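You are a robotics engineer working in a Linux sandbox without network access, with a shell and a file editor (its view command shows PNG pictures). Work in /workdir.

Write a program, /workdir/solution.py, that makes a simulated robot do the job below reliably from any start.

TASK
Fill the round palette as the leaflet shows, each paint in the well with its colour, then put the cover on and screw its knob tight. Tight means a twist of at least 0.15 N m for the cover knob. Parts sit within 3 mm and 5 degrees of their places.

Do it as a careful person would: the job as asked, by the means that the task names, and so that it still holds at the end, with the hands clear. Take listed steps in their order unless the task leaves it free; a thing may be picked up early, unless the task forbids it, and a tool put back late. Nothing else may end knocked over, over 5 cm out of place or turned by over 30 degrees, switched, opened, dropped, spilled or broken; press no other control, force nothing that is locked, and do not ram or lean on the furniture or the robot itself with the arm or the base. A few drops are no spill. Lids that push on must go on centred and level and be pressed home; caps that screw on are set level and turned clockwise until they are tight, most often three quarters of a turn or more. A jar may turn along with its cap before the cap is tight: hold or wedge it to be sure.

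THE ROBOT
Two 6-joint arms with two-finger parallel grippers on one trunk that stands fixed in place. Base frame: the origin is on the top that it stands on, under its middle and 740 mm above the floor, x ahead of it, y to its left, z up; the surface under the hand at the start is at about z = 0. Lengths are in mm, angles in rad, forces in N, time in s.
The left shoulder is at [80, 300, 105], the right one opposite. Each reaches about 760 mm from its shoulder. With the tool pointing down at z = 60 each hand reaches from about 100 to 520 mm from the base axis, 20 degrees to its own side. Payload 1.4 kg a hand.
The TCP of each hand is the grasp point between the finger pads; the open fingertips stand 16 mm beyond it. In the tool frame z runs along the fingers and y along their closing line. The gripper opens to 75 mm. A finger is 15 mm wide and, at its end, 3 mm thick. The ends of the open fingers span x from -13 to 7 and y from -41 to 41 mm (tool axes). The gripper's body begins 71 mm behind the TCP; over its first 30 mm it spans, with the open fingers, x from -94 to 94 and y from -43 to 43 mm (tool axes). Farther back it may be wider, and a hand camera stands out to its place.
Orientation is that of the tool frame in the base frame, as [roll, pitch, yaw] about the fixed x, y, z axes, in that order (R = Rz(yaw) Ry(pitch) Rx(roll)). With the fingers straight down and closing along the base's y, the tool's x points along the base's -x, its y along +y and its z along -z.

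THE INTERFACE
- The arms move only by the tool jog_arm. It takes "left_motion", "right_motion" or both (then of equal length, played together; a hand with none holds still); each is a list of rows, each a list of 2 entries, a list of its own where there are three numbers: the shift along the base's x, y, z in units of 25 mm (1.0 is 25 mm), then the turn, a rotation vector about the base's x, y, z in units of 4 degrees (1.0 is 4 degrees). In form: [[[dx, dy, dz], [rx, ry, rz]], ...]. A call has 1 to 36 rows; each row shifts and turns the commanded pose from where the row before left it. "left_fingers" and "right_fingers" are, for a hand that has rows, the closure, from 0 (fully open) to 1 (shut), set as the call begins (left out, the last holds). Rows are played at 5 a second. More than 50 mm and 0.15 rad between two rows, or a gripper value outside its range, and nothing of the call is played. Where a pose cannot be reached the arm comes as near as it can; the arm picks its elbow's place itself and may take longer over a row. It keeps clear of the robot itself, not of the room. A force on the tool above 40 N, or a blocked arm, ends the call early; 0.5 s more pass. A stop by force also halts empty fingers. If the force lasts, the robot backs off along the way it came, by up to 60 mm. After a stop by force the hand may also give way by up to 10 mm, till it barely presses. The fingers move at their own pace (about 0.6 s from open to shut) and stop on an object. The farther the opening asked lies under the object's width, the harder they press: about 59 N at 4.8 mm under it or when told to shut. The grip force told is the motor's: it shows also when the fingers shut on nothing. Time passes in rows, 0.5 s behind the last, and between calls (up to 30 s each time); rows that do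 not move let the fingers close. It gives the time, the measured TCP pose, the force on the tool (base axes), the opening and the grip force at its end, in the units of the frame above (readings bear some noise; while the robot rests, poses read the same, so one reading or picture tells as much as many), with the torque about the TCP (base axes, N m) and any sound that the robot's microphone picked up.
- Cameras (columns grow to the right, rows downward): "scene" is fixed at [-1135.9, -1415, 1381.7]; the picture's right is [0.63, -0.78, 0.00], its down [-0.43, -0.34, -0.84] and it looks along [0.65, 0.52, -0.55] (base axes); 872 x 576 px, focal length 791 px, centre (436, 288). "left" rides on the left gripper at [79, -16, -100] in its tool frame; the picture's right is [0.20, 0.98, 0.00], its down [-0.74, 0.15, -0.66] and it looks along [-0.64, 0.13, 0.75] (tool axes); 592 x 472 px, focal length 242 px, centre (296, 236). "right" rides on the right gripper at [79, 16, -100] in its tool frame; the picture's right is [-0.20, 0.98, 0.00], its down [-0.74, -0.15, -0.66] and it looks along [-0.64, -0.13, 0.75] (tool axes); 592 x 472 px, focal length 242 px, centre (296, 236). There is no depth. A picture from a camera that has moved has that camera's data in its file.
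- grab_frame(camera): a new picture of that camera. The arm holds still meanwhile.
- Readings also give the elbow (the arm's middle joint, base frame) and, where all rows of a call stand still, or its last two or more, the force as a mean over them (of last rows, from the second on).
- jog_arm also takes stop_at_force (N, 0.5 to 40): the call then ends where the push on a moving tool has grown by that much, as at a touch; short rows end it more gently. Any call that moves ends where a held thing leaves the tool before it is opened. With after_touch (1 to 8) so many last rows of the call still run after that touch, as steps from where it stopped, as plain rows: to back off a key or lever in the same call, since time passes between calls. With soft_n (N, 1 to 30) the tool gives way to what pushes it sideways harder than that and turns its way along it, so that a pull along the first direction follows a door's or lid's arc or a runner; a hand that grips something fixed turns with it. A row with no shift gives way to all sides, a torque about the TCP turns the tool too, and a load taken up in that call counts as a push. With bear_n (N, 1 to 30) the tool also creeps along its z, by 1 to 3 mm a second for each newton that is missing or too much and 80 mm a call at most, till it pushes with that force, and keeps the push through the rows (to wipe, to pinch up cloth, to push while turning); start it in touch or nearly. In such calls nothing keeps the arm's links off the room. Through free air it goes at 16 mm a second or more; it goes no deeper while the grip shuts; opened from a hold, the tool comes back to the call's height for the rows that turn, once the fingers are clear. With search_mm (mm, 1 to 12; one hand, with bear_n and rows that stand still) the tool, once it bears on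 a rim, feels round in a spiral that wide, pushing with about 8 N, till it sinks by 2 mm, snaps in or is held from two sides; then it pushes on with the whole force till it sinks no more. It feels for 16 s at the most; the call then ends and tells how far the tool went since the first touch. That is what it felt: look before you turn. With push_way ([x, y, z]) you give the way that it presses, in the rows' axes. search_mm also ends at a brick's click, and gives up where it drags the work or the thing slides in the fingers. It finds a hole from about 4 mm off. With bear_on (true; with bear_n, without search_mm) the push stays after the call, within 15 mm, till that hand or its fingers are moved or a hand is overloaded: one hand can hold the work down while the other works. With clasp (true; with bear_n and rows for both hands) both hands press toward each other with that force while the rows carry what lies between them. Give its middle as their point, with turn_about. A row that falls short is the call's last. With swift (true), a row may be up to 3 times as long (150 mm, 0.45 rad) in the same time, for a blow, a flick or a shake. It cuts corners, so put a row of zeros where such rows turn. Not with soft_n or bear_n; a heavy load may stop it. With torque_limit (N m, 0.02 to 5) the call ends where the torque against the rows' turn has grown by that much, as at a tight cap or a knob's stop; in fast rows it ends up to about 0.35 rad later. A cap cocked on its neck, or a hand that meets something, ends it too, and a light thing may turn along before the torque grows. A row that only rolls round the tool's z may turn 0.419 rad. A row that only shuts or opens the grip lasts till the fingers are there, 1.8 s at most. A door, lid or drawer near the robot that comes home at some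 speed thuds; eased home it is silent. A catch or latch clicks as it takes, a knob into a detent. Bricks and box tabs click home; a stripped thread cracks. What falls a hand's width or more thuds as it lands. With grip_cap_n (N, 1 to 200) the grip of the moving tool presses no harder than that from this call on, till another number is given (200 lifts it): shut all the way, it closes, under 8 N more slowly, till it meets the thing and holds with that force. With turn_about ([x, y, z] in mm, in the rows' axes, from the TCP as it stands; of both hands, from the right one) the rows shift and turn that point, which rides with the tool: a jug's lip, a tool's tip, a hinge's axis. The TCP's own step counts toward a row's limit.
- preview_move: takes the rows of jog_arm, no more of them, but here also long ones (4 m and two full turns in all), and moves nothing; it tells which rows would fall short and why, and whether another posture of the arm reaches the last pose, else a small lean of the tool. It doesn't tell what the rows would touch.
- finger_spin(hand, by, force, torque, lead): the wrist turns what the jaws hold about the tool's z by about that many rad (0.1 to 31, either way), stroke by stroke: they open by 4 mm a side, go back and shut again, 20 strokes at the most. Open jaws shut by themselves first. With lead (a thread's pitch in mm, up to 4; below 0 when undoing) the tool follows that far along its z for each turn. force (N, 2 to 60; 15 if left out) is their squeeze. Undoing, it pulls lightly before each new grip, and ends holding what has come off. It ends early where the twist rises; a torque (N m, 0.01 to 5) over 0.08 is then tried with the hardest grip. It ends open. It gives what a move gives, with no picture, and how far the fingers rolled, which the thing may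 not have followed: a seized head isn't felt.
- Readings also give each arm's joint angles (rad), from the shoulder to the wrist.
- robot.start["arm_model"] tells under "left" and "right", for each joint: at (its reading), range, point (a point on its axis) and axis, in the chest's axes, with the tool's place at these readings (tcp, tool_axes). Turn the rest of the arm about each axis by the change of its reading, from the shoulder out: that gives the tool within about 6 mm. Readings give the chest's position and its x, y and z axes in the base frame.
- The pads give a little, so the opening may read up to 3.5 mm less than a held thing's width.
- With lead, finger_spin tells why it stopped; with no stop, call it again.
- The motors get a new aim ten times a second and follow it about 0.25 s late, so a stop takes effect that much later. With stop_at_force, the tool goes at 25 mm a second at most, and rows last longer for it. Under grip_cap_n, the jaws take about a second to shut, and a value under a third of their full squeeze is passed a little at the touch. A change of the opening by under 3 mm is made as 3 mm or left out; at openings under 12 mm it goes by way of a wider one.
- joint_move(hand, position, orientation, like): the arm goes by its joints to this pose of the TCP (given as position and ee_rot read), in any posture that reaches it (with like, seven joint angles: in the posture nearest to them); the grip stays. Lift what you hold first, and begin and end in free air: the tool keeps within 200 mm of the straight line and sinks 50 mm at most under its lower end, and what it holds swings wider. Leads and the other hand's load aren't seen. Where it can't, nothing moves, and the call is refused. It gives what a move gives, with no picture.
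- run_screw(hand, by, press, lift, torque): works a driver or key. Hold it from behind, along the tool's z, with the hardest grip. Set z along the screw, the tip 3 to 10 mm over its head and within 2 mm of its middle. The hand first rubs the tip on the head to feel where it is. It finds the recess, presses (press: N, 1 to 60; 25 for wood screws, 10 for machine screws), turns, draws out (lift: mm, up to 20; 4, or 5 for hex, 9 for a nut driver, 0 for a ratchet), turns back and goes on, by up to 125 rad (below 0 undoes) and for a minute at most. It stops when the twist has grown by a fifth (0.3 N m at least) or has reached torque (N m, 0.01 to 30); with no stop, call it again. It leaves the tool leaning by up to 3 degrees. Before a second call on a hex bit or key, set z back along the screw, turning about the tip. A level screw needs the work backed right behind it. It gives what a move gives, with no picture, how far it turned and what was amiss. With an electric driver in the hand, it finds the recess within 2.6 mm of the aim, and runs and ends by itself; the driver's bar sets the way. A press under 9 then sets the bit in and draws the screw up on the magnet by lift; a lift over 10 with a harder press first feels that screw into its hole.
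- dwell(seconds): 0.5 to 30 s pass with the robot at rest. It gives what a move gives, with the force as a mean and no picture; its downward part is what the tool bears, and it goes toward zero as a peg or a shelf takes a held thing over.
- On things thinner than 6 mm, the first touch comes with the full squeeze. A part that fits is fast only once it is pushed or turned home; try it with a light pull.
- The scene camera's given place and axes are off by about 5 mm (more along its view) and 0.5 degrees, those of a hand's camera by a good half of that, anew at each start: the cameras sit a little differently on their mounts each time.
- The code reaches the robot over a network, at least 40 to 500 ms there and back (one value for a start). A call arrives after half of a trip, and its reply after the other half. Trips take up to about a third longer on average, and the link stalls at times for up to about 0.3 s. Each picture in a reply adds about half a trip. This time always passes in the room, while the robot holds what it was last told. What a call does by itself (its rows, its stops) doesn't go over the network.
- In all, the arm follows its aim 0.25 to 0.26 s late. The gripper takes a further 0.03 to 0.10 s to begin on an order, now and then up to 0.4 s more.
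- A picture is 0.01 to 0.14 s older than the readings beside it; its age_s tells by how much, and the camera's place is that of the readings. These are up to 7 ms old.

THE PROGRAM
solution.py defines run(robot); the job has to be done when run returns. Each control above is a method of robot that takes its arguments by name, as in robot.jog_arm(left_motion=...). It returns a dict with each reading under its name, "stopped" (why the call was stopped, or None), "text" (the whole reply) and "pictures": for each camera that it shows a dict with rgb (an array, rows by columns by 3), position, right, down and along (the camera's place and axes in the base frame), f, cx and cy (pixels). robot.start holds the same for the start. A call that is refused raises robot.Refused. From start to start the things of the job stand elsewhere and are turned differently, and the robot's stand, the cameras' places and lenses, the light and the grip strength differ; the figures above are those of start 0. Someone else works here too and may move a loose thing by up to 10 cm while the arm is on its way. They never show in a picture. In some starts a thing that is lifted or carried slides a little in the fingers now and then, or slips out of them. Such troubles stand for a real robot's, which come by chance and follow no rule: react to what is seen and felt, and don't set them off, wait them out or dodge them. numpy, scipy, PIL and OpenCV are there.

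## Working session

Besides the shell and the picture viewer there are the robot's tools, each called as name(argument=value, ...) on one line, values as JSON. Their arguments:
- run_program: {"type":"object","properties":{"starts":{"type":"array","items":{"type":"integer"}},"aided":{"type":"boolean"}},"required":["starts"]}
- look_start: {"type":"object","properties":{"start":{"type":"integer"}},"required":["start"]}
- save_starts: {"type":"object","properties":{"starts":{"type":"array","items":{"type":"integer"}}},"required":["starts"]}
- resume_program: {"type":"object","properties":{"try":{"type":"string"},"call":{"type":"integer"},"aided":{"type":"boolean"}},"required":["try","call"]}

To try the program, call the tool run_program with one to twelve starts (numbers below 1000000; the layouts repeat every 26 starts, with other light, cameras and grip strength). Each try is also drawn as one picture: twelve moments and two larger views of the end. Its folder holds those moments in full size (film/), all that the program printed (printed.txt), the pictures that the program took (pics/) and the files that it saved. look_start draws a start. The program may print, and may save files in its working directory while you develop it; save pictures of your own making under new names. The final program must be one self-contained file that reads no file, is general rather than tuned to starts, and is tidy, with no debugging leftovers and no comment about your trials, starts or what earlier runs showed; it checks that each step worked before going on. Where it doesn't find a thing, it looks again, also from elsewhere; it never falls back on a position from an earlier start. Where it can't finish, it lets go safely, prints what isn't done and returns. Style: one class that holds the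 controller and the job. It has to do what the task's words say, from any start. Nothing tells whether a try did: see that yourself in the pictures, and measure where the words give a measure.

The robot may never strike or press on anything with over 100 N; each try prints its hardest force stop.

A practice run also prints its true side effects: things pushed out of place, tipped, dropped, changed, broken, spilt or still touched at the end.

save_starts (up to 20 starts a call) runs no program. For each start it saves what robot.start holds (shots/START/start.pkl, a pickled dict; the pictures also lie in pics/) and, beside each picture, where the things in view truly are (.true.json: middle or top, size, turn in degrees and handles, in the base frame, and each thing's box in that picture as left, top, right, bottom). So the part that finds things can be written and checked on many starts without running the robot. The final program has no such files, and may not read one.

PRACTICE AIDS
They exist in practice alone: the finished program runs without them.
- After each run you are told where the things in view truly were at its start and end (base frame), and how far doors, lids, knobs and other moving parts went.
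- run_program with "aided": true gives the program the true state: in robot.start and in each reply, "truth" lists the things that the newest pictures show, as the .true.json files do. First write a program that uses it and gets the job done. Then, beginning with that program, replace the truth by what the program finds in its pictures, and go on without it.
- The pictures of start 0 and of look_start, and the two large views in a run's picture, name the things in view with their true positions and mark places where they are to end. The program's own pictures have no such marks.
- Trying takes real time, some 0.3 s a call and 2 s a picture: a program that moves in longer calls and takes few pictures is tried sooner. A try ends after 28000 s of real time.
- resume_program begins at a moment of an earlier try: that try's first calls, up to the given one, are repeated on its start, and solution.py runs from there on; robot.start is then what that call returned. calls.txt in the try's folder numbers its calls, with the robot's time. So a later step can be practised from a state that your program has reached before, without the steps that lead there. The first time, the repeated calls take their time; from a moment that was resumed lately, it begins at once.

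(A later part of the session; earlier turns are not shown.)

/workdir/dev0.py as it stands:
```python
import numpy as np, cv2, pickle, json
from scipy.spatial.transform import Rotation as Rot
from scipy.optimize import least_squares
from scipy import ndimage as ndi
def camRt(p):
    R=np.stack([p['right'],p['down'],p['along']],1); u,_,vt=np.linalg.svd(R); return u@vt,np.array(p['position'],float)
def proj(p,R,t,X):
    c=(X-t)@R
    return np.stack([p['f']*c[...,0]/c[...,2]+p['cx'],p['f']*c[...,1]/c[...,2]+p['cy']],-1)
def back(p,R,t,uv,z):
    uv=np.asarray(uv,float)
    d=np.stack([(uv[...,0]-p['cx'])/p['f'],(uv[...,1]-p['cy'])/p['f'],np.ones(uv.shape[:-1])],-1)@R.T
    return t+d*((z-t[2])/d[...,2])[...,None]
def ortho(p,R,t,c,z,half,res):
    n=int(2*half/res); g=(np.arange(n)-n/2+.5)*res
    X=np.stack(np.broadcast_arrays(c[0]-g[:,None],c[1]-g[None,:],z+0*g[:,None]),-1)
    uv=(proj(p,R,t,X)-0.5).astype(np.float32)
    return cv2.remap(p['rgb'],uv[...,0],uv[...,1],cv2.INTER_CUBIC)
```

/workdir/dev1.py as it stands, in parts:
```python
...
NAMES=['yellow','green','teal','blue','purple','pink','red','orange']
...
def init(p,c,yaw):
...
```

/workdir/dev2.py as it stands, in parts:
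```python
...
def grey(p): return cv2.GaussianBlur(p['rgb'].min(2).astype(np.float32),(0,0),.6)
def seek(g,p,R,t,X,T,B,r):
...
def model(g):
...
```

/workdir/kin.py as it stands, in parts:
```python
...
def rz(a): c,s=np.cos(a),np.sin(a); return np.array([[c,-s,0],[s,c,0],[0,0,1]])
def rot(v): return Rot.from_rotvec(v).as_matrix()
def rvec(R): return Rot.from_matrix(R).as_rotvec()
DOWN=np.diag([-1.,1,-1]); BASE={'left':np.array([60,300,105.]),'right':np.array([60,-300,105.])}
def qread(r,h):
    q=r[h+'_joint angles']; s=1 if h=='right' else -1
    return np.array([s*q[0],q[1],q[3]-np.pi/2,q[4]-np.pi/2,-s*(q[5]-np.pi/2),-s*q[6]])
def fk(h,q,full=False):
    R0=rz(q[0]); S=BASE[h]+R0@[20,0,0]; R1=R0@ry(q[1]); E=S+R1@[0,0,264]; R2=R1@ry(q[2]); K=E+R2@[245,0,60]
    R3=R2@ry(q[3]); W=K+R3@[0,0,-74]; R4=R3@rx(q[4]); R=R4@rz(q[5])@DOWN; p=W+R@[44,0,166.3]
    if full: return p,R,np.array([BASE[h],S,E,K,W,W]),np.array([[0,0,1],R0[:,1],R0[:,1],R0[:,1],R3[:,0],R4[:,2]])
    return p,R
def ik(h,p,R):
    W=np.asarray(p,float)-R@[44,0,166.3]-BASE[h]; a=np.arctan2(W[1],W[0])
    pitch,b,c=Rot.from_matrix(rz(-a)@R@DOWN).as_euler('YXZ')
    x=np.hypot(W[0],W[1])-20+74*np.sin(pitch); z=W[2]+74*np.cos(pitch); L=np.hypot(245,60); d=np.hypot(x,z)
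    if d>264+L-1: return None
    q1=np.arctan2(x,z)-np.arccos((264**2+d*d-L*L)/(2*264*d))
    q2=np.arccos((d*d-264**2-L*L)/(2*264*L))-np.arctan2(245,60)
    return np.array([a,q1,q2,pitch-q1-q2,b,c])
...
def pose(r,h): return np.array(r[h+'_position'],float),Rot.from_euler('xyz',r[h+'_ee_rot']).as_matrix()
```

View /workdir/tmp/a.png

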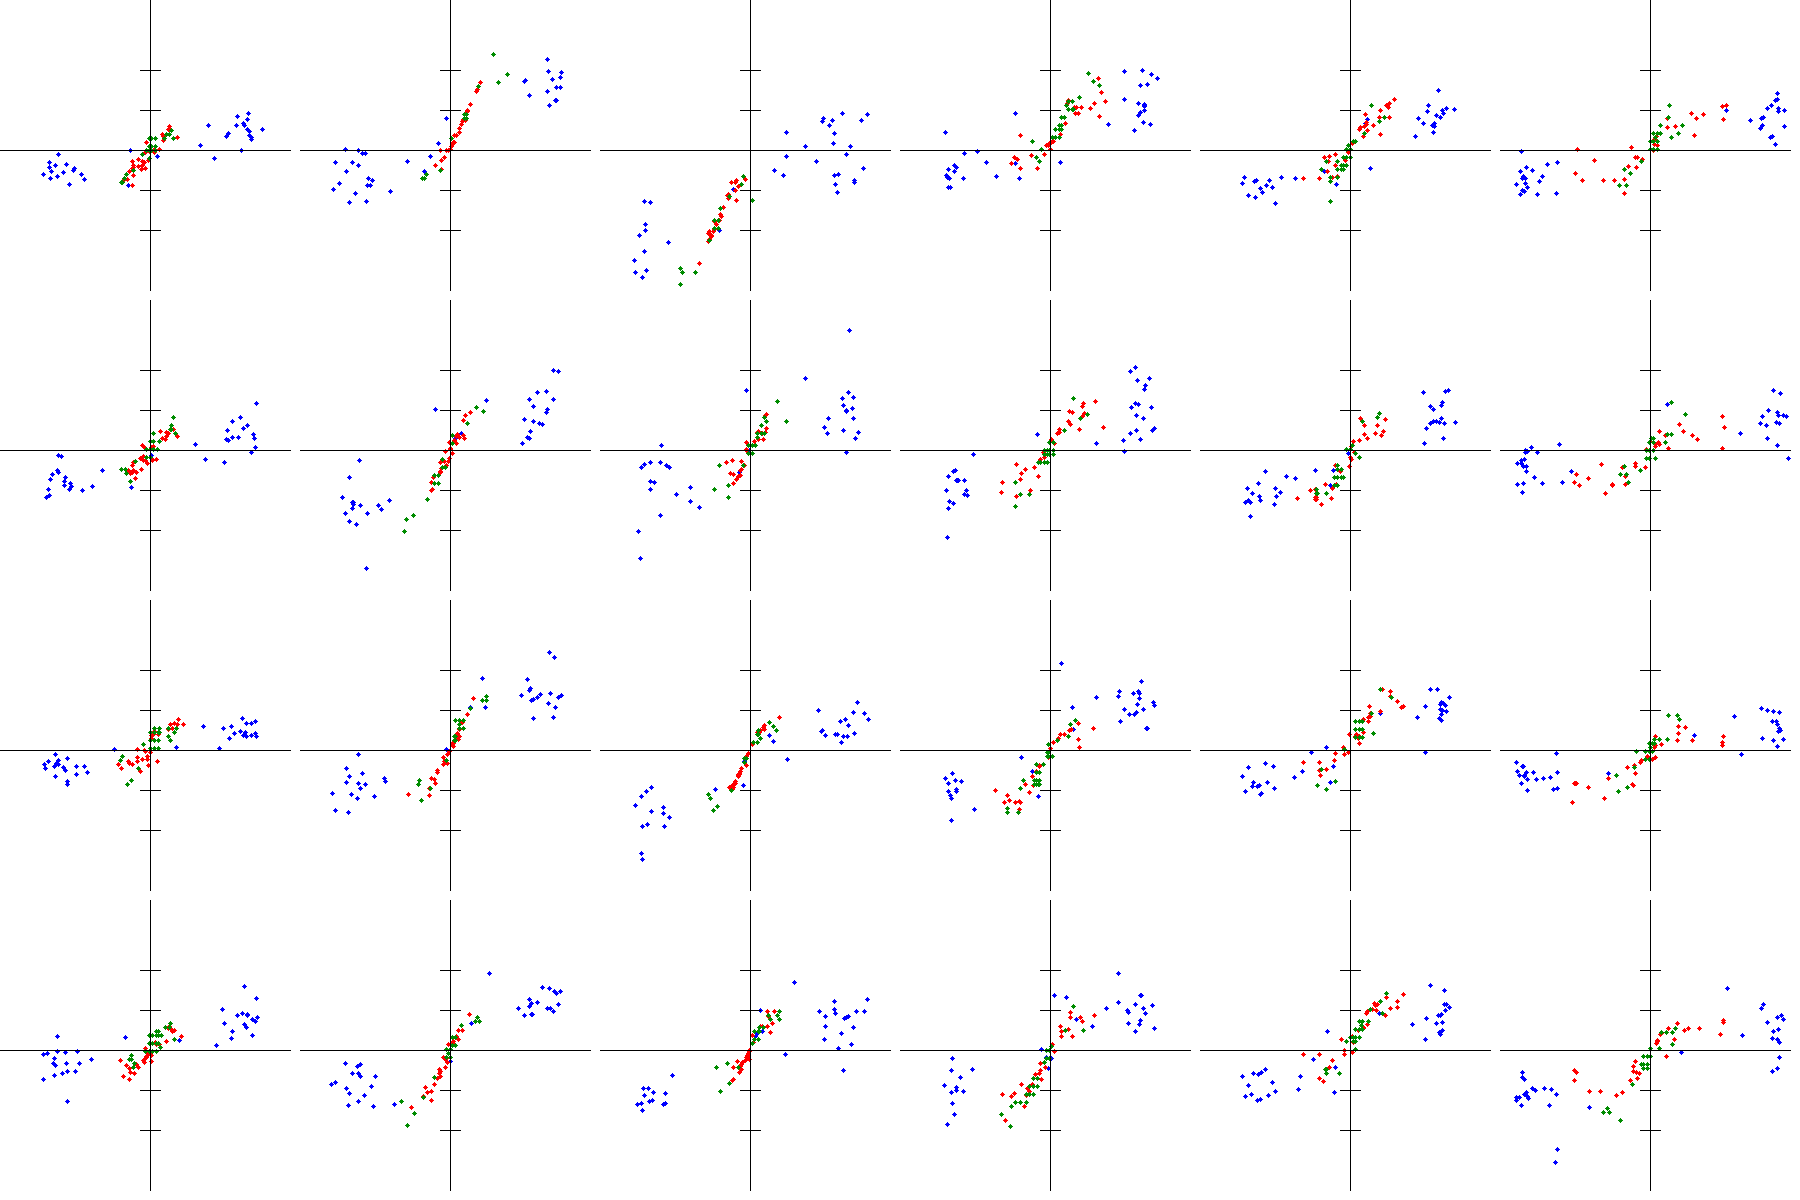

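```bash
cd /workdir; cat > dev5.py <<'EOF'
from dev2 import *
import dev1
from kin import *
a=np.radians(45*np.arange(8)); u=np.stack([np.cos(a),np.sin(a),0*a],1)
dev1.dabs=lambda: np.concatenate([u*75.2+[0,0,6.7],u*100.65+[0,0,16]])
X,T,B,lab=model([113,93.94,54.1,49.91,1.82,28.54,14.08,17.12,16,16])
out={}
for s in (1,4,13,20):
    st,L=pickle.load(open(f'runs/005_start{s}/log.pkl','rb')); O=[]
    for i,(q,n,r,g,r2) in enumerate(L):
        if not g: continue
        p=g['pictures']['right']; Tr=[t for t in g['truth'] if 'round' in t['name']][0]
        z=init(p,Tr['centre'],Tr['yaw'])
        if not z: continue
        R,t=z[:2]; G=grey(p)
        for it in range(3):
            uv,nn,okk=seek(G,p,R,t,X,T,B,2)
            sol=least_squares(lambda y:((proj(p,rot(y[:3])@R,t+y[3:],X[okk])-uv[okk])*nn[okk]).sum(1),np.zeros(6),loss='cauchy',f_scale=.3,x_scale='jac')
            R,t=rot(sol.x[:3])@R,t+sol.x[3:]
        Rp=rz(np.radians(Tr['yaw']+90)); c=np.array(Tr['centre'])*[1,1,0]
        O.append(dict(i=i,qc=q,q=qread(r,'right'),q2=qread(r2,'right'),tool=pose(r,'right'),tool2=pose(r2,'right'),cam=camRt(p),true=(Rp@R,Rp@t+c),res=np.median(np.abs(sol.fun)),c=c))
    out[s]=O; print(s,len(O),np.max([o['res'] for o in O]))
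    d=np.array([o['tool2'][1].T@(o['cam'][1]-o['tool2'][0]) for o in O]); print(d.mean(0),d.std(0),np.std([o['tool'][0]-o['tool2'][0] for o in O],0))
    d=np.array([rvec(o['tool2'][1].T@o['cam'][0]) for o in O]); print(d.mean(0),d.std(0)*1e3)
pickle.dump(out,open('tmp/cal.pkl','wb'))
EOF
python3 dev5.py
cat > dev6.py <<'EOF'
from kin import *
import pickle
from scipy.optimize import least_squares
out=pickle.load(open('tmp/cal.pkl','rb'))
for s,O in out.items():
    Rm=Rot.from_matrix([o['tool2'][1].T@o['cam'][0] for o in O]).mean().as_matrix(); tm=np.mean([o['tool2'][1].T@(o['cam'][1]-o['tool2'][0]) for o in O],0)
    for o in O:
        R=o['cam'][0]@Rm.T; o['qq']=ik('right',o['cam'][1]-R@tm,R)
    sg=np.zeros(6);prev=O[0]['qq']
    for o in O:
        sg=np.clip(sg+(o['qq']-prev)/.004,-1,1); o['sg']=sg; prev=o['qq']
    def lever(q):
        p,R,P,A=fk('right',q,True); com=[(P[1]+P[2])/2,(P[2]+P[3])/2,P[4]+R[:,2]*50]; m=[1.2,1.0,1.3]
        return np.array([sum(m[k]*A[j]@np.cross(com[k]-P[j],[0,0,-9.81e-3]) for k in range(3) if (k>=j-1 or k==2)) for j in range(6)])
    for o in O: o['tau']=lever(o['qq'])
    def f(x,w,raw=False):
        r=[]
        for o in O:
            p,R=fk('right',o['qq']+x[:6]+x[18:24]*o['tau']+x[24:30]*o['sg']+x[30:36]*o['qq'])
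            Rc=R@rot(x[6:9])@Rm; tc=p+R@(tm+x[9:12])
            Rt,tt=o['true']; Q=rot(x[12:15]); Rt=Q@Rt; tt=Q@(tt-o['c'])+o['c']+x[15:18]
            dR=Rc@Rt.T
            r.append(np.r_[rvec(dR)*150,(tc-Rc@Rm.T@tm)-(tt-Rt@Rm.T@tm)])
        if raw: return np.array(r)
        return np.r_[np.ravel(r),x*w]
    for name,ws in [('off',(1e6,1e6,1e6)),('off+sag',(30,1e6,1e6)),('off+sag+lash',(30,30,1e6)),('all',(30,30,30))]:
        w=np.r_[[5]*6,[60]*3,[.15]*3,300,300,60,1,1,.1,[ws[0]]*6,[ws[1]]*6,[ws[2]]*6]
        sol=least_squares(f,np.zeros(36),args=(w,),x_scale='jac',loss='soft_l1'); x=sol.x; r=f(x,w,True)
        print(s,name,r[:37].std(0),r[37:].std(0))
        if name in('off+sag+lash',): print('  off',np.degrees(x[:6]),'mount',np.degrees(x[6:9]),x[9:12],'pal',np.degrees(x[12:15]),x[15:18],'\n  sag',x[18:24]*1e3,'lash',x[24:30]*1e3,'gain',x[30:]*1e3)
EOF
python3 dev6.py
```

```text
1 68 0.17731175191857962
[ 78.538  15.918 -99.945] [0.371 0.276 0.174] [0.258 0.206 0.14 ]
[-0.515 -0.632  1.69 ] [0.854 1.081 1.08 ]
4 68 0.14645217221492568
[ 78.571  15.88  -99.931] [0.447 0.336 0.203] [0.276 0.22  0.15 ]
[-0.516 -0.634  1.689] [1.3   1.029 0.738]
13 68 0.13171108519844238
[ 80.033  16.546 -99.078] [0.27  0.378 0.288] [0.264 0.21  0.264]
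[-0.516 -0.632  1.688] [1.147 0.895 0.933]
20 66 0.2535155446497747
[ 78.532  15.898 -99.909] [0.485 0.257 0.167] [0.211 0.176 0.146]
[-0.516 -0.633  1.69 ] [1.194 1.432 0.827]
1 off [0.434 0.381 0.525 0.557 0.718 0.421] [0.198 0.214 0.405 0.56  0.498 0.153]
1 off+sag [0.346 0.356 0.519 0.552 0.779 0.263] [0.189 0.195 0.404 0.558 0.489 0.152]
1 off+sag+lash [0.266 0.27  0.247 0.316 0.328 0.231] [0.145 0.117 0.165 0.289 0.227 0.133]
  off [ 0.276 -0.856  1.492 -4.461 -0.     0.404] mount [ 0.066 -0.035  0.109] [ 3.104 -2.281 -3.43 ] pal [0.028 0.223 0.268] [12.215  0.592 -1.517] 
  sag [ 0.     1.53  -0.387 12.048 18.572  0.   ] lash [-2.848 -0.604 -0.565 -0.495 -1.787 -1.251] gain [ 0. -0. -0. -0. -0.  0.]
1 all [0.269 0.336 0.352 0.305 0.28  0.267] [0.144 0.117 0.164 0.29  0.226 0.135]
4 off [0.37  0.414 0.411 0.458 0.886 0.304] [0.235 0.211 0.383 0.4   0.788 0.178]
4 off+sag [0.324 0.26  0.413 0.349 0.833 0.265] [0.235 0.194 0.383 0.394 0.79  0.179]
4 off+sag+lash [0.268 0.186 0.136 0.238 0.313 0.218] [0.109 0.132 0.153 0.258 0.24  0.16 ]
  off [-0.66   0.376 -1.22   0.834  0.813 -1.568] mount [-0.128  0.231 -0.094] [ 0.948  2.696 -4.763] pal [ 0.089  0.027 -0.373] [-2.698 -0.237  4.322] 
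  sag [-0.    -0.207  5.185  8.502  0.279 -0.   ] lash [-3.268 -0.581  0.043 -1.047 -1.724 -0.479] gain [-0.  0.  0.  0. -0.  0.]
4 all [0.263 0.21  0.24  0.226 0.24  0.223] [0.11  0.131 0.154 0.258 0.245 0.159]
13 off [0.43  0.383 0.375 0.52  0.825 0.267] [0.235 0.296 0.377 0.594 0.697 0.187]
13 off+sag [0.347 0.294 0.374 0.315 0.783 0.266] [0.234 0.289 0.377 0.591 0.703 0.185]
13 off+sag+lash [0.265 0.203 0.141 0.257 0.307 0.197] [0.165 0.176 0.141 0.298 0.215 0.162]
  off [ 0.542  0.214 -0.797  0.94  -1.763 -0.827] mount [0.155 0.169 0.112] [-3.436 -3.073 -4.498] pal [ 0.05   0.024 -0.105] [-5.149 -0.351  4.833] 
  sag [-0.    -0.111  3.992  9.145  1.503  0.   ] lash [-3.342 -0.946 -0.296 -1.404 -1.78  -1.013] gain [-0.  0.  0.  0. -0.  0.]
13 all [0.26  0.25  0.257 0.262 0.275 0.224] [0.165 0.177 0.143 0.301 0.218 0.163]
20 off [0.335 0.246 0.326 0.338 0.592 0.451] [0.198 0.141 0.357 0.342 0.49  0.107]
20 off+sag [0.294 0.236 0.33  0.36  0.606 0.249] [0.194 0.134 0.357 0.341 0.482 0.107]
20 off+sag+lash [0.219 0.188 0.127 0.273 0.336 0.222] [0.146 0.097 0.213 0.221 0.335 0.106]
  off [-0.04  -0.866  0.738 -4.061 -0.866 -5.688] mount [0.171 0.133 0.057] [-2.392 -0.791  0.453] pal [ 0.098  0.391 -0.038] [15.338  0.387  3.461] 
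  sag [-0.     1.6   -0.068  6.868 12.146  0.   ] lash [-2.184 -0.323 -0.519 -0.47  -1.222 -0.572] gain [ 0. -0. -0.  0. -0.  0.]
20 all [0.233 0.256 0.262 0.247 0.292 0.256] [0.145 0.098 0.209 0.222 0.331 0.104]
```

```bash
cd /workdir; python3 -c "
from PIL import Image
P='runs/004_start0/pics/'
def c(f,b,s): 
    im=Image.open(P+f).rotate(180).crop(b); return im.resize((int(im.width*s),int(im.height*s)),Image.BICUBIC)
W=Image.new('RGB',(1700,1000))
W.paste(c('099_left.png',(200,220,400,380),3.5),(0,0))
W.paste(c('103_left.png',(270,240,340,310),7),(700,0))
W.paste(c('030_right.png',(270,205,340,275),7),(1200,0))
W.paste(c('096_left.png',(0,240,160,400),2.7),(0,560))
W.paste(c('037_right.png',(270,215,340,285),7),(700,500))
W.paste(c('099_left.png',(340,240,400,300),7),(1200,500))
W.save('tmp/a.png')
"
```

```text
(no output)
```

View /workdir/tmp/a.png

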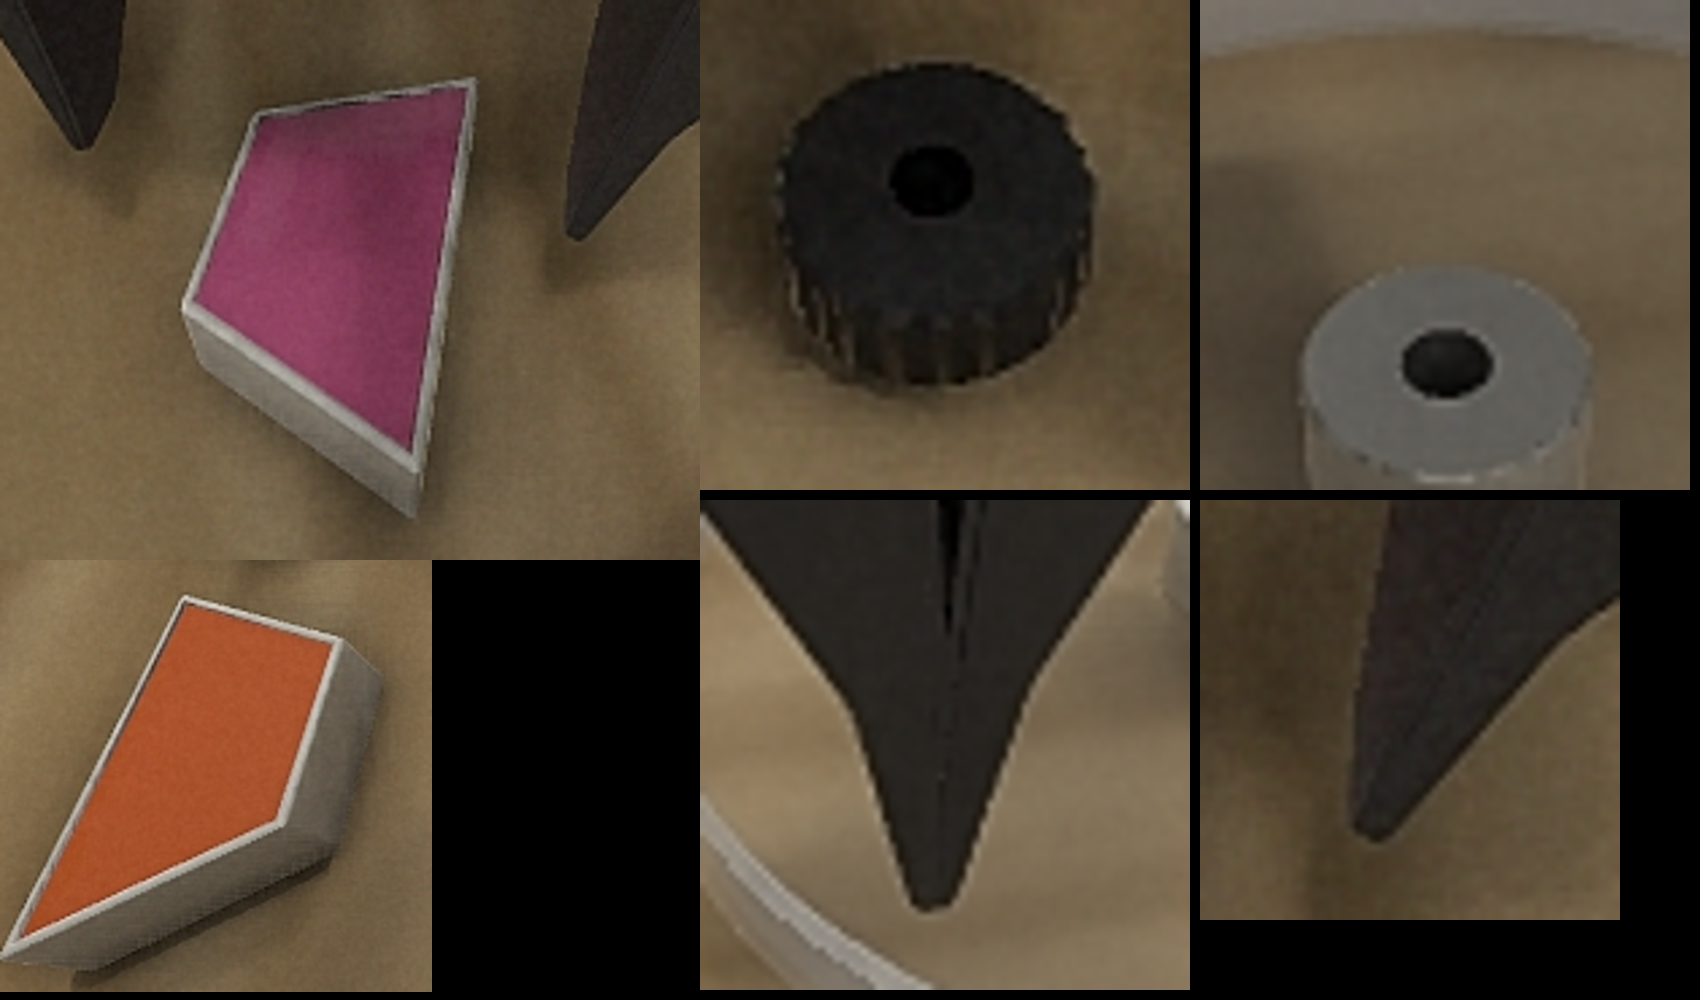

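```bash
cd /workdir; cat > dev7.py <<'EOF'
from dev0 import *
from kin import *
tips={'left':[],'right':[]}; ims={}
for h in ('left','right'):
  for s in range(26):
    d=pickle.load(open(f'shots/{s}/start.pkl','rb')); p=d['pictures'][h]; R,t=camRt(p); pt,Rt=pose(d,h)
    Rm=Rt.T@R; tm=Rt.T@(t-pt)
    for sg in (-1,1):
        g=np.arange(0,500)*.2
        X=np.stack(np.broadcast_arrays(-60+g[None,:],sg*37.5+0*g[None,:],-70+g[:,None]),-1)
        uv=(proj(p,Rm,tm,X)-.5).astype(np.float32)
        ims.setdefault((h,sg),[]).append(cv2.remap(p['rgb'],uv[...,0],uv[...,1],cv2.INTER_CUBIC))
    if h=='right': print(s,np.round(tm,1),end=';')
rows=[]
for k,v in ims.items():
    im=np.clip(np.median(v,0)*2,0,255).astype(np.uint8)
    for a in range(0,500,50): im[a,::4]=(0,255,0); im[::4,a]=(0,255,0)
    cv2.circle(im,(300,350),4,(255,0,0),-1); rows.append(im)
cv2.imwrite('tmp/a.png',np.hstack(rows)[...,::-1])
EOF
python3 dev7.py; python3 -c "
from PIL import Image
W=Image.new('RGB',(2000,1000)); W.paste(Image.open('tmp/a.png'),(0,0))
for i,(s,b) in enumerate([(2,(400,130,600,300)),(3,(520,150,720,320)),(9,(480,130,680,300))]):
    W.paste(Image.open(f'shots/{s}/pics/000_scene.png').crop(b).resize((600,500),Image.BICUBIC).point(lambda v:min(255,v*2)),(620*i,500))
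W.save('tmp/a.png')"
```

```text
0 [  78.2   16.1 -100.1];1 [  78.    16.1 -100. ];2 [ 78.4  17.  -99.9];3 [  78.7   15.4 -100.1];4 [ 78.2  15.7 -99.8];5 [ 78.4  16.1 -99.7];6 [ 78.4  16.2 -99.9];7 [ 79.1  16.8 -99.8];8 [  78.3   16.1 -100. ];9 [  78.8   16.6 -100.1];10 [ 78.9  16.5 -99.8];11 [ 78.2  15.6 -99.9];12 [ 79.5  16.3 -99.9];13 [ 80.   16.3 -99.1];14 [ 78.5  15.7 -99.6];15 [ 78.9  16.7 -99.8];16 [ 78.1  16.3 -99.9];17 [ 77.8  16.4 -99.7];18 [ 78.4  16.4 -99.8];19 [  78.1   16.2 -100.1];20 [  78.    15.8 -100.1];21 [  78.3   16.  -100.4];22 [ 79.4  16.2 -99.8];23 [ 78.1  16.7 -99.9];24 [ 78.6  17.4 -99.8];25 [ 78.1  16.4 -99.7];
```

View /workdir/tmp/a.png

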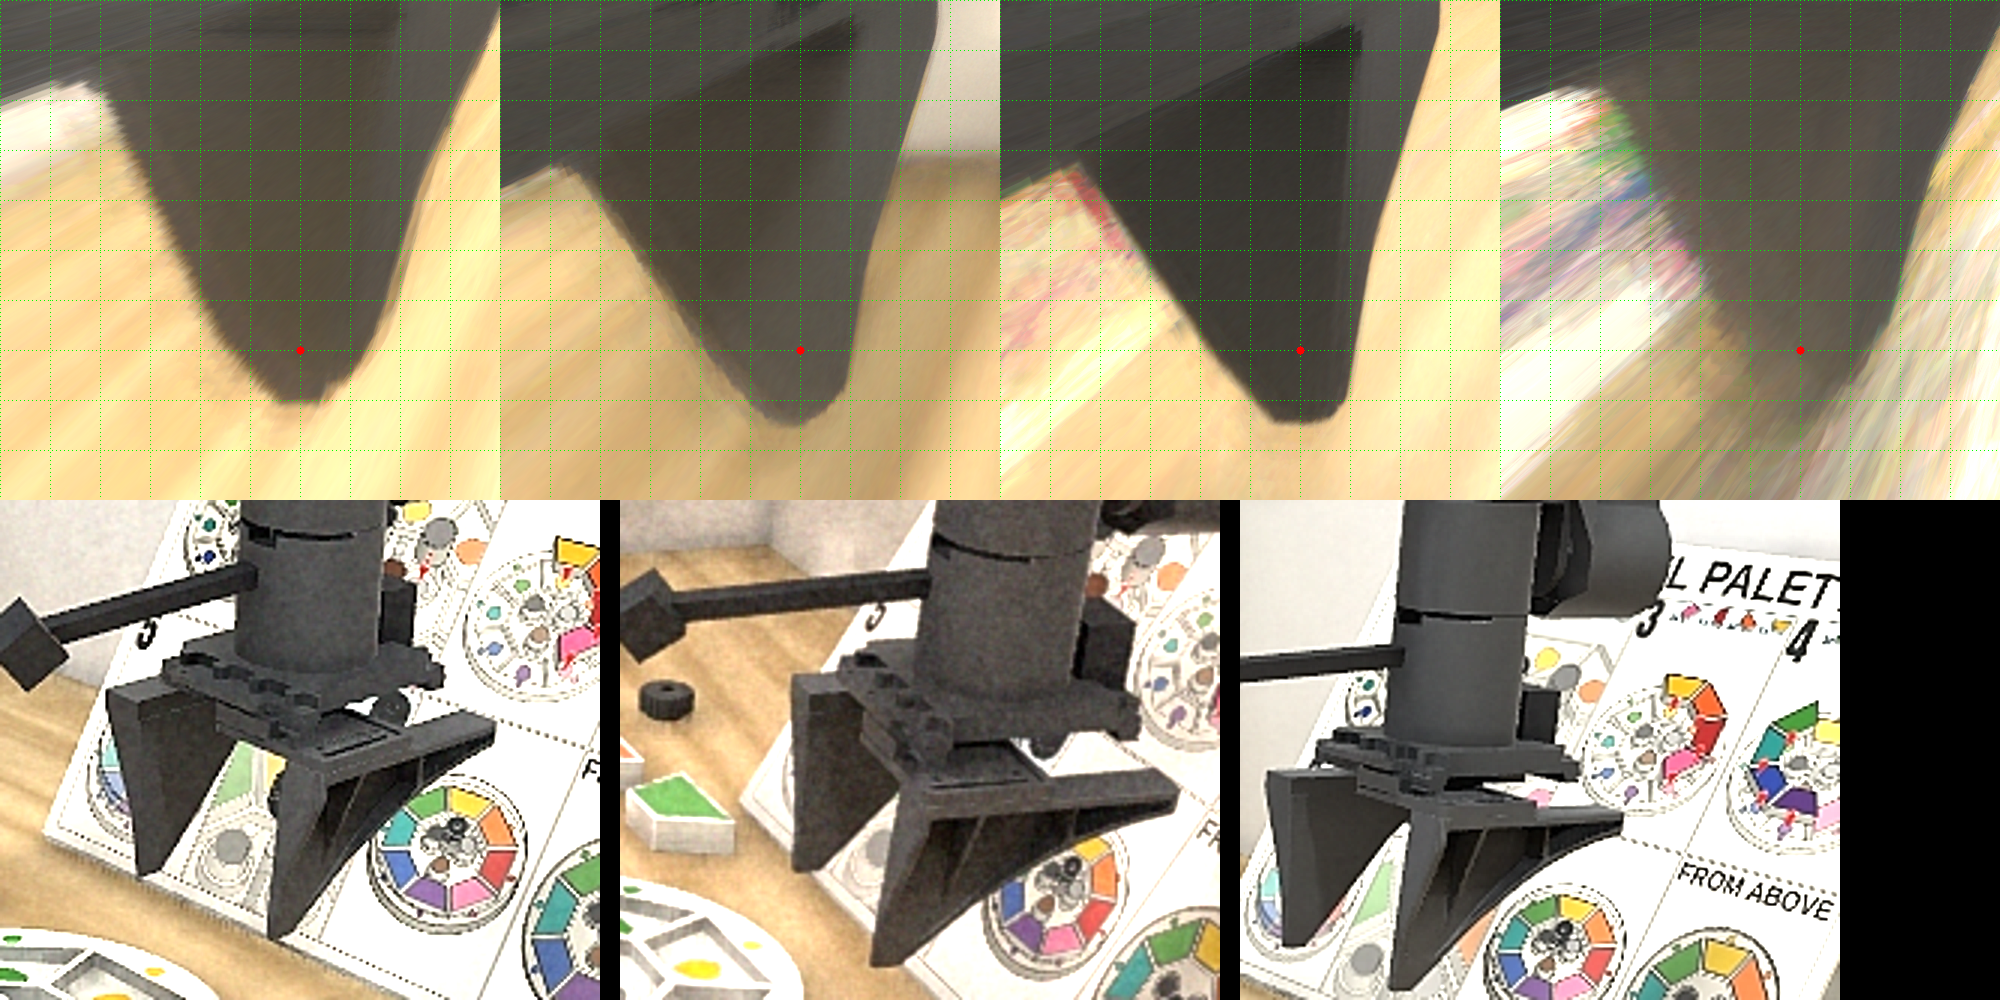

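```bash
cd /workdir; python3 - <<'EOF'
from kin import *
import pickle
for s in (4,13):
    st,L=pickle.load(open(f'runs/005_start{s}/log.pkl','rb'))
    L=L[68:]
    for j in range(6):
        l=L[j*10:j*10+10]
        q=np.array([(qread(x[2],'right')[j]+ik('right',*pose(x[2],'right'))[j])/2 for x in l]); c=np.array([x[0][j] for x in l]); c0=c[7]
        print(s,j,np.round((q-c0)*1e3,1))
print(np.round((c-c0)*1e3))
EOF
```

```text
4 0 [  2.   12.   18.8  24.   23.6  18.7  15.6   5.1  -2.5 -11. ]
4 1 [ 6.2  9.8 12.8 22.2 21.  20.2 20.4 16.2 10.2  3.9]
4 2 [ 1.   2.9 15.7 20.4 20.6 19.9 16.7  3.5  3.6 -6.7]
4 3 [ 3.1  3.5 15.6 24.8 22.8 19.3 19.1  8.7  2.9 -1.9]
4 4 [ 8.8  8.8 15.8 22.9 22.9 21.  18.5 10.8  1.7 -4.9]
4 5 [ 4.2 13.2 12.7 23.1 20.4 21.3 14.2  4.8 -0.2 -9.2]
13 0 [  4.3  13.3  18.6  27.6  22.6  20.5  16.3   2.3   0.  -14.7]
13 1 [-2.4  3.3 11.4 18.9 17.8 18.7 17.2  8.7  0.3 -3.8]
13 2 [ 4.8  9.7 19.1 26.5 26.8 26.9 21.7 11.7  7.2 -5.5]
13 3 [ 5.1 12.2 17.6 24.4 22.4 24.1 17.8 15.8  7.1 -1.1]
13 4 [ 3.7  6.6  8.6 19.1 18.6 15.9 14.9  4.8  1.8 -6.8]
13 5 [ 5.9  7.2 16.3 22.7 22.2 15.9 12.3  8.5  2.1 -8.9]
[  8.  16.  24.  32.  24.  16.   8.   0.  -8. -16.]
```

```bash
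cd /workdir; cat > solution.py <<'EOF'
import sys,pickle; sys.path.insert(0,'/workdir')
from kin import *
D=np.array([6,12,-10,9,9,7])*1e-3
def run(robot):
    st=robot.start; LOG=[]; h='right'; rng=np.random.default_rng(1)
    S={'c':pose(st,h)}
    def play(Q):
        rows=[]
        for q in Q:
            p,R=fk(h,q); p0,R0=S['c']; rows.append([list((p-p0)/25),list(np.degrees(rvec(R@R0.T))/4)]); S['c']=(p,R)
        return robot.jog_arm(right_motion=rows)
    q=ik(h,*S['c']); q0=ik(h,[380,-280,110],DOWN); play(np.linspace(q,q0,4)[1:])
    alt=lambda n:(-1.)**np.arange(n)
    V={'none':[0,0],'a3_8':np.r_[np.linspace(3,.5,8)*alt(8),0],'a2_8':np.r_[np.linspace(2,.5,8)*alt(8),0],'a2_16':np.r_[np.linspace(2,.4,16)*alt(16),0],'a1.5_8':np.r_[np.linspace(1.5,.7,8)*alt(8),0],
       'b1.5_16':np.r_[np.repeat(np.linspace(1.5,.5,8)*alt(8),2),0],'a2_4':np.r_[np.linspace(2,.8,4)*alt(4),0]}
    for name,a in V.items():
        E=[];P=[]
        for i in range(14):
            q=q0+rng.uniform(-1,1,6)*.012
            r=play([q+D*x for x in a]); qr=(qread(r,h)+ik(h,*pose(r,h)))/2
            E.append(qr-q); P.append(pose(r,h)[0]-fk(h,q)[0])
        print(name,'mean',np.round(np.mean(E,0)*1e3,1),'sd',np.round(np.std(E,0)*1e3,1),'tcp sd',np.round(np.std(P,0),2))
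EOF
```

```text
(no output)
```

run_program(starts=[4,13])

```text
start 4: the program ran to its end; ended at 267 s after 99 calls; force stops 0; side effects: none; picture: runs/006_start4/film.png
truly, at the start (base frame, mm): round palette middle [396.0, -194.0, 35.0], turned -86.0 degrees; blue paint pan middle [297.0, -15.0, 10.0], turned -12.0 degrees; red paint pan middle [399.0, -16.0, 10.0], turned 4.0 degrees; green paint pan middle [473.0, -15.0, 10.0], turned 12.0 degrees; yellow paint pan middle [208.0, 82.0, 10.0], turned -16.0 degrees; purple paint pan middle [385.0, 77.0, 10.0], turned 6.0 degrees; orange paint pan middle [513.0, 83.0, 10.0], turned -37.0 degrees; teal paint pan middle [308.0, 106.0, 10.0], turned -20.0 degrees; pink paint pan middle [333.0, 204.0, 10.0], turned 13.0 degrees; grey paint pot middle [200.0, -250.0, 10.0], turned -65.0 degrees; black paint pot middle [144.0, -399.0, 10.0], turned -69.0 degrees; brown paint pot middle [215.0, -507.0, 10.0], turned -58.0 degrees; palette cover middle [407.0, -466.0, 18.0], turned -88.0 degrees; cover knob middle [444.0, 202.0, 9.0], turned -89.0 degrees; palette leaflet middle [641.0, -209.0, 133.0], turned -91.0 degrees; saucer middle [57.0, -535.0, 14.0], turned -90.0 degrees
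truly, at the end (base frame, mm): round palette middle [396.0, -194.0, 35.0], turned -86.0 degrees; blue paint pan middle [297.0, -15.0, 10.0], turned -12.0 degrees; red paint pan middle [399.0, -16.0, 10.0], turned 4.0 degrees; green paint pan middle [473.0, -15.0, 10.0], turned 12.0 degrees; yellow paint pan middle [208.0, 82.0, 10.0], turned -16.0 degrees; purple paint pan middle [385.0, 77.0, 10.0], turned 6.0 degrees; orange paint pan middle [513.0, 83.0, 10.0], turned -37.0 degrees; teal paint pan middle [308.0, 106.0, 10.0], turned -20.0 degrees; pink paint pan middle [333.0, 204.0, 10.0], turned 13.0 degrees; grey paint pot middle [200.0, -250.0, 10.0], turned -65.0 degrees; black paint pot middle [144.0, -399.0, 10.0], turned -69.0 degrees; brown paint pot middle [215.0, -507.0, 10.0], turned -58.0 degrees; palette cover middle [407.0, -466.0, 18.0], turned -88.0 degrees; cover knob middle [444.0, 202.0, 9.0], turned -89.0 degrees; palette leaflet middle [641.0, -209.0, 133.0], turned -91.0 degrees; saucer middle [57.0, -535.0, 14.0], turned -90.0 degrees
none mean [-0.5  9.4  1.1 -3.6  2.7  0.1] sd [4.2 6.6 3.  6.  5.2 4. ] tcp sd [1.64 1.63 1.76]
a3_8 mean [-0.1  4.3  3.1 -1.9  0.2 -1. ] sd [2.4 3.5 4.3 2.4 1.5 2.6] tcp sd [0.91 0.74 0.73]
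a2_8 mean [ 3.3  7.2 -0.2 -2.5  0.7 -2.9] sd [2.3 3.  3.8 2.9 1.4 2.4] tcp sd [0.79 0.77 0.94]
a2_16 mean [ 2.3  6.2  2.  -3.8 -0.3 -3.5] sd [1.3 1.8 3.4 2.3 0.8 1.9] tcp sd [0.39 0.47 0.53]
a1.5_8 mean [ 4.3  7.   0.  -2.8 -0.1 -4.4] sd [1.8 2.5 2.1 2.5 1.7 2. ] tcp sd [0.63 0.66 0.73]
b1.5_16 mean [ 3.2  7.9  0.4 -4.6 -0.7 -3. ] sd [1.6 2.3 3.5 2.5 1.7 2.4] tcp sd [0.67 0.51 0.76]
a2_4 mean [ 3.3 10.7 -1.6 -5.2  0.9 -2.5] sd [2.3 3.2 3.5 2.1 2.3 1.7] tcp sd [0.65 0.7  0.92]

start 13: the program ran to its end; ended at 248 s after 99 calls; force stops 0; side effects: none; picture: runs/006_start13/film.png
truly, at the start (base frame, mm): round palette middle [341.0, -200.0, 35.0], turned -95.0 degrees; blue paint pan middle [284.0, -17.0, 10.0], turned -16.0 degrees; red paint pan middle [408.0, -21.0, 10.0], turned 4.0 degrees; green paint pan middle [474.0, -21.0, 10.0], turned 13.0 degrees; yellow paint pan middle [200.0, 60.0, 10.0], turned 21.0 degrees; purple paint pan middle [363.0, 72.0, 10.0], turned 4.0 degrees; orange paint pan middle [546.0, 79.0, 10.0], turned -27.0 degrees; teal paint pan middle [294.0, 147.0, 10.0], turned 8.0 degrees; pink paint pan middle [387.0, 198.0, 10.0], turned -5.0 degrees; grey paint pot middle [125.0, -238.0, 10.0], turned -71.0 degrees; black paint pot middle [264.0, -405.0, 10.0], turned -101.0 degrees; brown paint pot middle [172.0, -415.0, 10.0], turned -100.0 degrees; palette cover middle [414.0, -454.0, 18.0], turned -90.0 degrees; cover knob middle [426.0, 64.0, 9.0], turned -58.0 degrees; palette leaflet middle [646.0, -233.0, 133.0], turned -91.0 degrees; saucer middle [57.0, -535.0, 14.0], turned -90.0 degrees
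truly, at the end (base frame, mm): round palette middle [341.0, -200.0, 35.0], turned -95.0 degrees; blue paint pan middle [284.0, -17.0, 10.0], turned -16.0 degrees; red paint pan middle [408.0, -21.0, 10.0], turned 4.0 degrees; green paint pan middle [474.0, -21.0, 10.0], turned 13.0 degrees; yellow paint pan middle [200.0, 60.0, 10.0], turned 21.0 degrees; purple paint pan middle [363.0, 72.0, 10.0], turned 4.0 degrees; orange paint pan middle [546.0, 79.0, 10.0], turned -27.0 degrees; teal paint pan middle [294.0, 147.0, 10.0], turned 8.0 degrees; pink paint pan middle [387.0, 198.0, 10.0], turned -5.0 degrees; grey paint pot middle [125.0, -238.0, 10.0], turned -71.0 degrees; black paint pot middle [264.0, -405.0, 10.0], turned -101.0 degrees; brown paint pot middle [172.0, -415.0, 10.0], turned -100.0 degrees; palette cover middle [414.0, -454.0, 18.0], turned -90.0 degrees; cover knob middle [426.0, 64.0, 9.0], turned -58.0 degrees; palette leaflet middle [646.0, -233.0, 133.0], turned -91.0 degrees; saucer middle [57.0, -535.0, 14.0], turned -90.0 degrees
none mean [ 0.1  9.2 -1.8  0.1  1.1  0.9] sd [4.  6.7 3.6 7.1 5.9 5.3] tcp sd [1.88 1.39 1.75]
a3_8 mean [ 1.2  3.3  3.5 -1.3  0.  -1.9] sd [1.2 2.  2.1 1.5 1.5 1.3] tcp sd [0.48 0.34 0.38]
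a2_8 mean [ 3.1  7.   0.7 -2.6  0.  -2.9] sd [0.9 3.3 2.6 1.3 1.2 1.4] tcp sd [0.7 0.4 0.9]
a2_16 mean [ 2.7  6.3  2.1 -2.5 -0.1 -2.9] sd [1.5 2.  2.1 2.1 1.4 1.8] tcp sd [0.42 0.39 0.31]
a1.5_8 mean [ 4.1  7.8 -1.7 -0.3 -0.2 -4. ] sd [1.5 2.9 1.8 1.7 1.7 1.7] tcp sd [0.67 0.51 0.87]
b1.5_16 mean [ 3.6  8.6 -1.7 -1.1 -0.4 -3.3] sd [1.4 2.5 2.9 2.2 2.  1. ] tcp sd [0.39 0.38 0.54]
a2_4 mean [ 3.7  8.7  0.3 -5.   0.7 -2.9] sd [1.6 4.1 2.2 2.3 1.9 1.5] tcp sd [0.54 0.5  0.98]
```

```bash
cd /workdir; cat > dev8.py <<'EOF'
from dev1 import *
import dev1
from kin import *
a=np.radians(45*np.arange(8)); u=np.stack([np.cos(a),np.sin(a),0*a],1)
D=np.concatenate([u*75.2+[0,0,6.7],u*100.65+[0,0,16]]); dev1.dabs=lambda:D
def samp(p,R,t,X):
    uv=proj(p,R,t,X); uv=uv[(uv>2).all(1)&(uv<[589,469]).all(1)].astype(int); return p['rgb'][uv[:,1],uv[:,0]].astype(float)
def hs(c): return cv2.cvtColor(np.float32(c).reshape(-1,1,3),cv2.COLOR_RGB2HSV).reshape(-1,3)
H={n:[] for n in NAMES+['wood']}
for s in range(26):
    d=pickle.load(open(f'shots/{s}/start.pkl','rb')); p=d['pictures']['right']; T=json.load(open(f'shots/{s}/pics/000_scene.true.json'))['things'][0]
    z=init(p,T['centre'],T['yaw'])
    if not z: continue
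    R,t=z[:2]; b=np.radians(np.arange(0,360,3)); w=np.median(samp(p,R,t,np.stack([109*np.cos(b),109*np.sin(b),16+0*b],1)),0)
    g=p['rgb'][365:468,245:375].reshape(-1,3).mean(0); wood=np.median(samp(p,R,t,np.stack([135*np.cos(b),135*np.sin(b),0*b],1)),0)
    print(s,w,np.round(w/w[1],2),'grip',np.round(g[1]),np.round(g/g[1],2),'wood',np.round(wood/wood[1],2),np.round(wood/w*w[1]/wood[1],2))
    for j in z[2]: H[NAMES[j%8]].append(hs(samp(p,R,t,D[j:j+1])/w)[0]) if len(samp(p,R,t,D[j:j+1])) else 0
    H['wood']+=list(hs(samp(p,R,t,np.stack([135*np.cos(b),135*np.sin(b),0*b],1))/w))
for n,v in H.items():
    v=np.array(v)
    if len(v): v[:,0]=(v[:,0]+10)%360-10 if n=='red' else v[:,0]; print(n,len(v),np.round(np.percentile(v,[10 if n=='wood' else 2,50,98],axis=0).T.ravel(),2))
EOF
python3 dev8.py
```

```text
0 [152.5 149.5 141.5] [1.02 1.   0.95] grip 31.0 [1.01 1.   0.98] wood [1.19 1.   0.69] [1.17 1.   0.73]
1 [169. 166. 157.] [1.02 1.   0.95] grip 29.0 [1.03 1.   0.98] wood [1.21 1.   0.73] [1.19 1.   0.77]
2 [164.  162.  157.5] [1.01 1.   0.97] grip 33.0 [0.99 1.   1.03] wood [1.2  1.   0.73] [1.18 1.   0.75]
3 [173. 170. 162.] [1.02 1.   0.95] grip 34.0 [1.04 1.   1.  ] wood [1.18 1.   0.74] [1.16 1.   0.77]
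4 [154. 149. 140.] [1.03 1.   0.94] grip 30.0 [1.04 1.   0.98] wood [1.22 1.   0.72] [1.18 1.   0.77]
6 [169. 162. 153.] [1.04 1.   0.94] grip 33.0 [1.05 1.   0.97] wood [1.25 1.   0.71] [1.19 1.   0.75]
7 [144. 151. 152.] [0.95 1.   1.01] grip 36.0 [0.95 1.   1.05] wood [1.14 1.   0.76] [1.2  1.   0.76]
9 [138. 132. 123.] [1.05 1.   0.93] grip 31.0 [1.05 1.   0.94] wood [1.21 1.   0.7 ] [1.15 1.   0.75]
10 [156.  159.5 149.5] [0.98 1.   0.94] grip 41.0 [0.99 1.   0.94] wood [1.16 1.   0.7 ] [1.19 1.   0.75]
12 [153. 146. 136.] [1.05 1.   0.93] grip 27.0 [1.07 1.   0.95] wood [1.22 1.   0.69] [1.17 1.   0.74]
13 [131. 142. 144.] [0.92 1.   1.01] grip 26.0 [0.89 1.   1.08] wood [1.09 1.   0.75] [1.18 1.   0.74]
14 [151. 147. 132.] [1.03 1.   0.9 ] grip 30.0 [1.02 1.   0.89] wood [1.2  1.   0.66] [1.17 1.   0.73]
15 [132. 131. 128.] [1.01 1.   0.98] grip 31.0 [1.03 1.   0.99] wood [1.21 1.   0.72] [1.2  1.   0.73]
17 [212. 199. 184.] [1.07 1.   0.92] grip 39.0 [1.09 1.   0.93] wood [1.26 1.   0.68] [1.19 1.   0.74]
18 [165.5 169.5 162. ] [0.98 1.   0.96] grip 33.0 [0.97 1.   0.99] wood [1.13 1.   0.72] [1.16 1.   0.75]
19 [146.  138.5 122.5] [1.05 1.   0.88] grip 39.0 [1.08 1.   0.88] wood [1.22 1.   0.67] [1.16 1.   0.76]
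20 [161. 156. 148.] [1.03 1.   0.95] grip 35.0 [1.05 1.   0.95] wood [1.23 1.   0.71] [1.2  1.   0.75]
21 [154. 148. 134.] [1.04 1.   0.91] grip 36.0 [1.06 1.   0.94] wood [1.22 1.   0.69] [1.18 1.   0.76]
22 [152. 147. 135.] [1.03 1.   0.92] grip 32.0 [1.05 1.   0.92] wood [1.22 1.   0.68] [1.18 1.   0.74]
23 [161.5 155.  143.5] [1.04 1.   0.93] grip 37.0 [1.06 1.   0.95] wood [1.25 1.   0.7 ] [1.2  1.   0.76]
24 [143.  148.  139.5] [0.97 1.   0.94] grip 29.0 [0.96 1.   0.97] wood [1.13 1.   0.71] [1.17 1.   0.75]
25 [150.  142.5 133. ] [1.05 1.   0.93] grip 30.0 [1.07 1.   0.97] wood [1.24 1.   0.71] [1.18 1.   0.76]
yellow 33 [43.39 46.82 47.76  0.79  0.82  0.86  0.87  0.95  1.07]
green 43 [107.55 110.36 113.47   0.55   0.59   0.62   0.5    0.62   0.69]
teal 26 [179.99 182.98 186.57   0.67   0.71   0.76   0.61   0.69   0.77]
blue 1 [226.91 226.91 226.91   0.66   0.66   0.66   0.74   0.74   0.74]
pink 9 [327.87 330.48 333.12   0.43   0.46   0.51   0.86   1.07   1.2 ]
red 39 [-2.47  0.17  1.44  0.55  0.66  0.75  0.68  0.76  0.88]
orange 41 [16.56 18.06 20.57  0.68  0.77  0.83  0.62  0.94  1.09]
wood 1417 [32.21 34.7  40.45  0.3   0.35  0.43  0.5   0.68  0.89]
```

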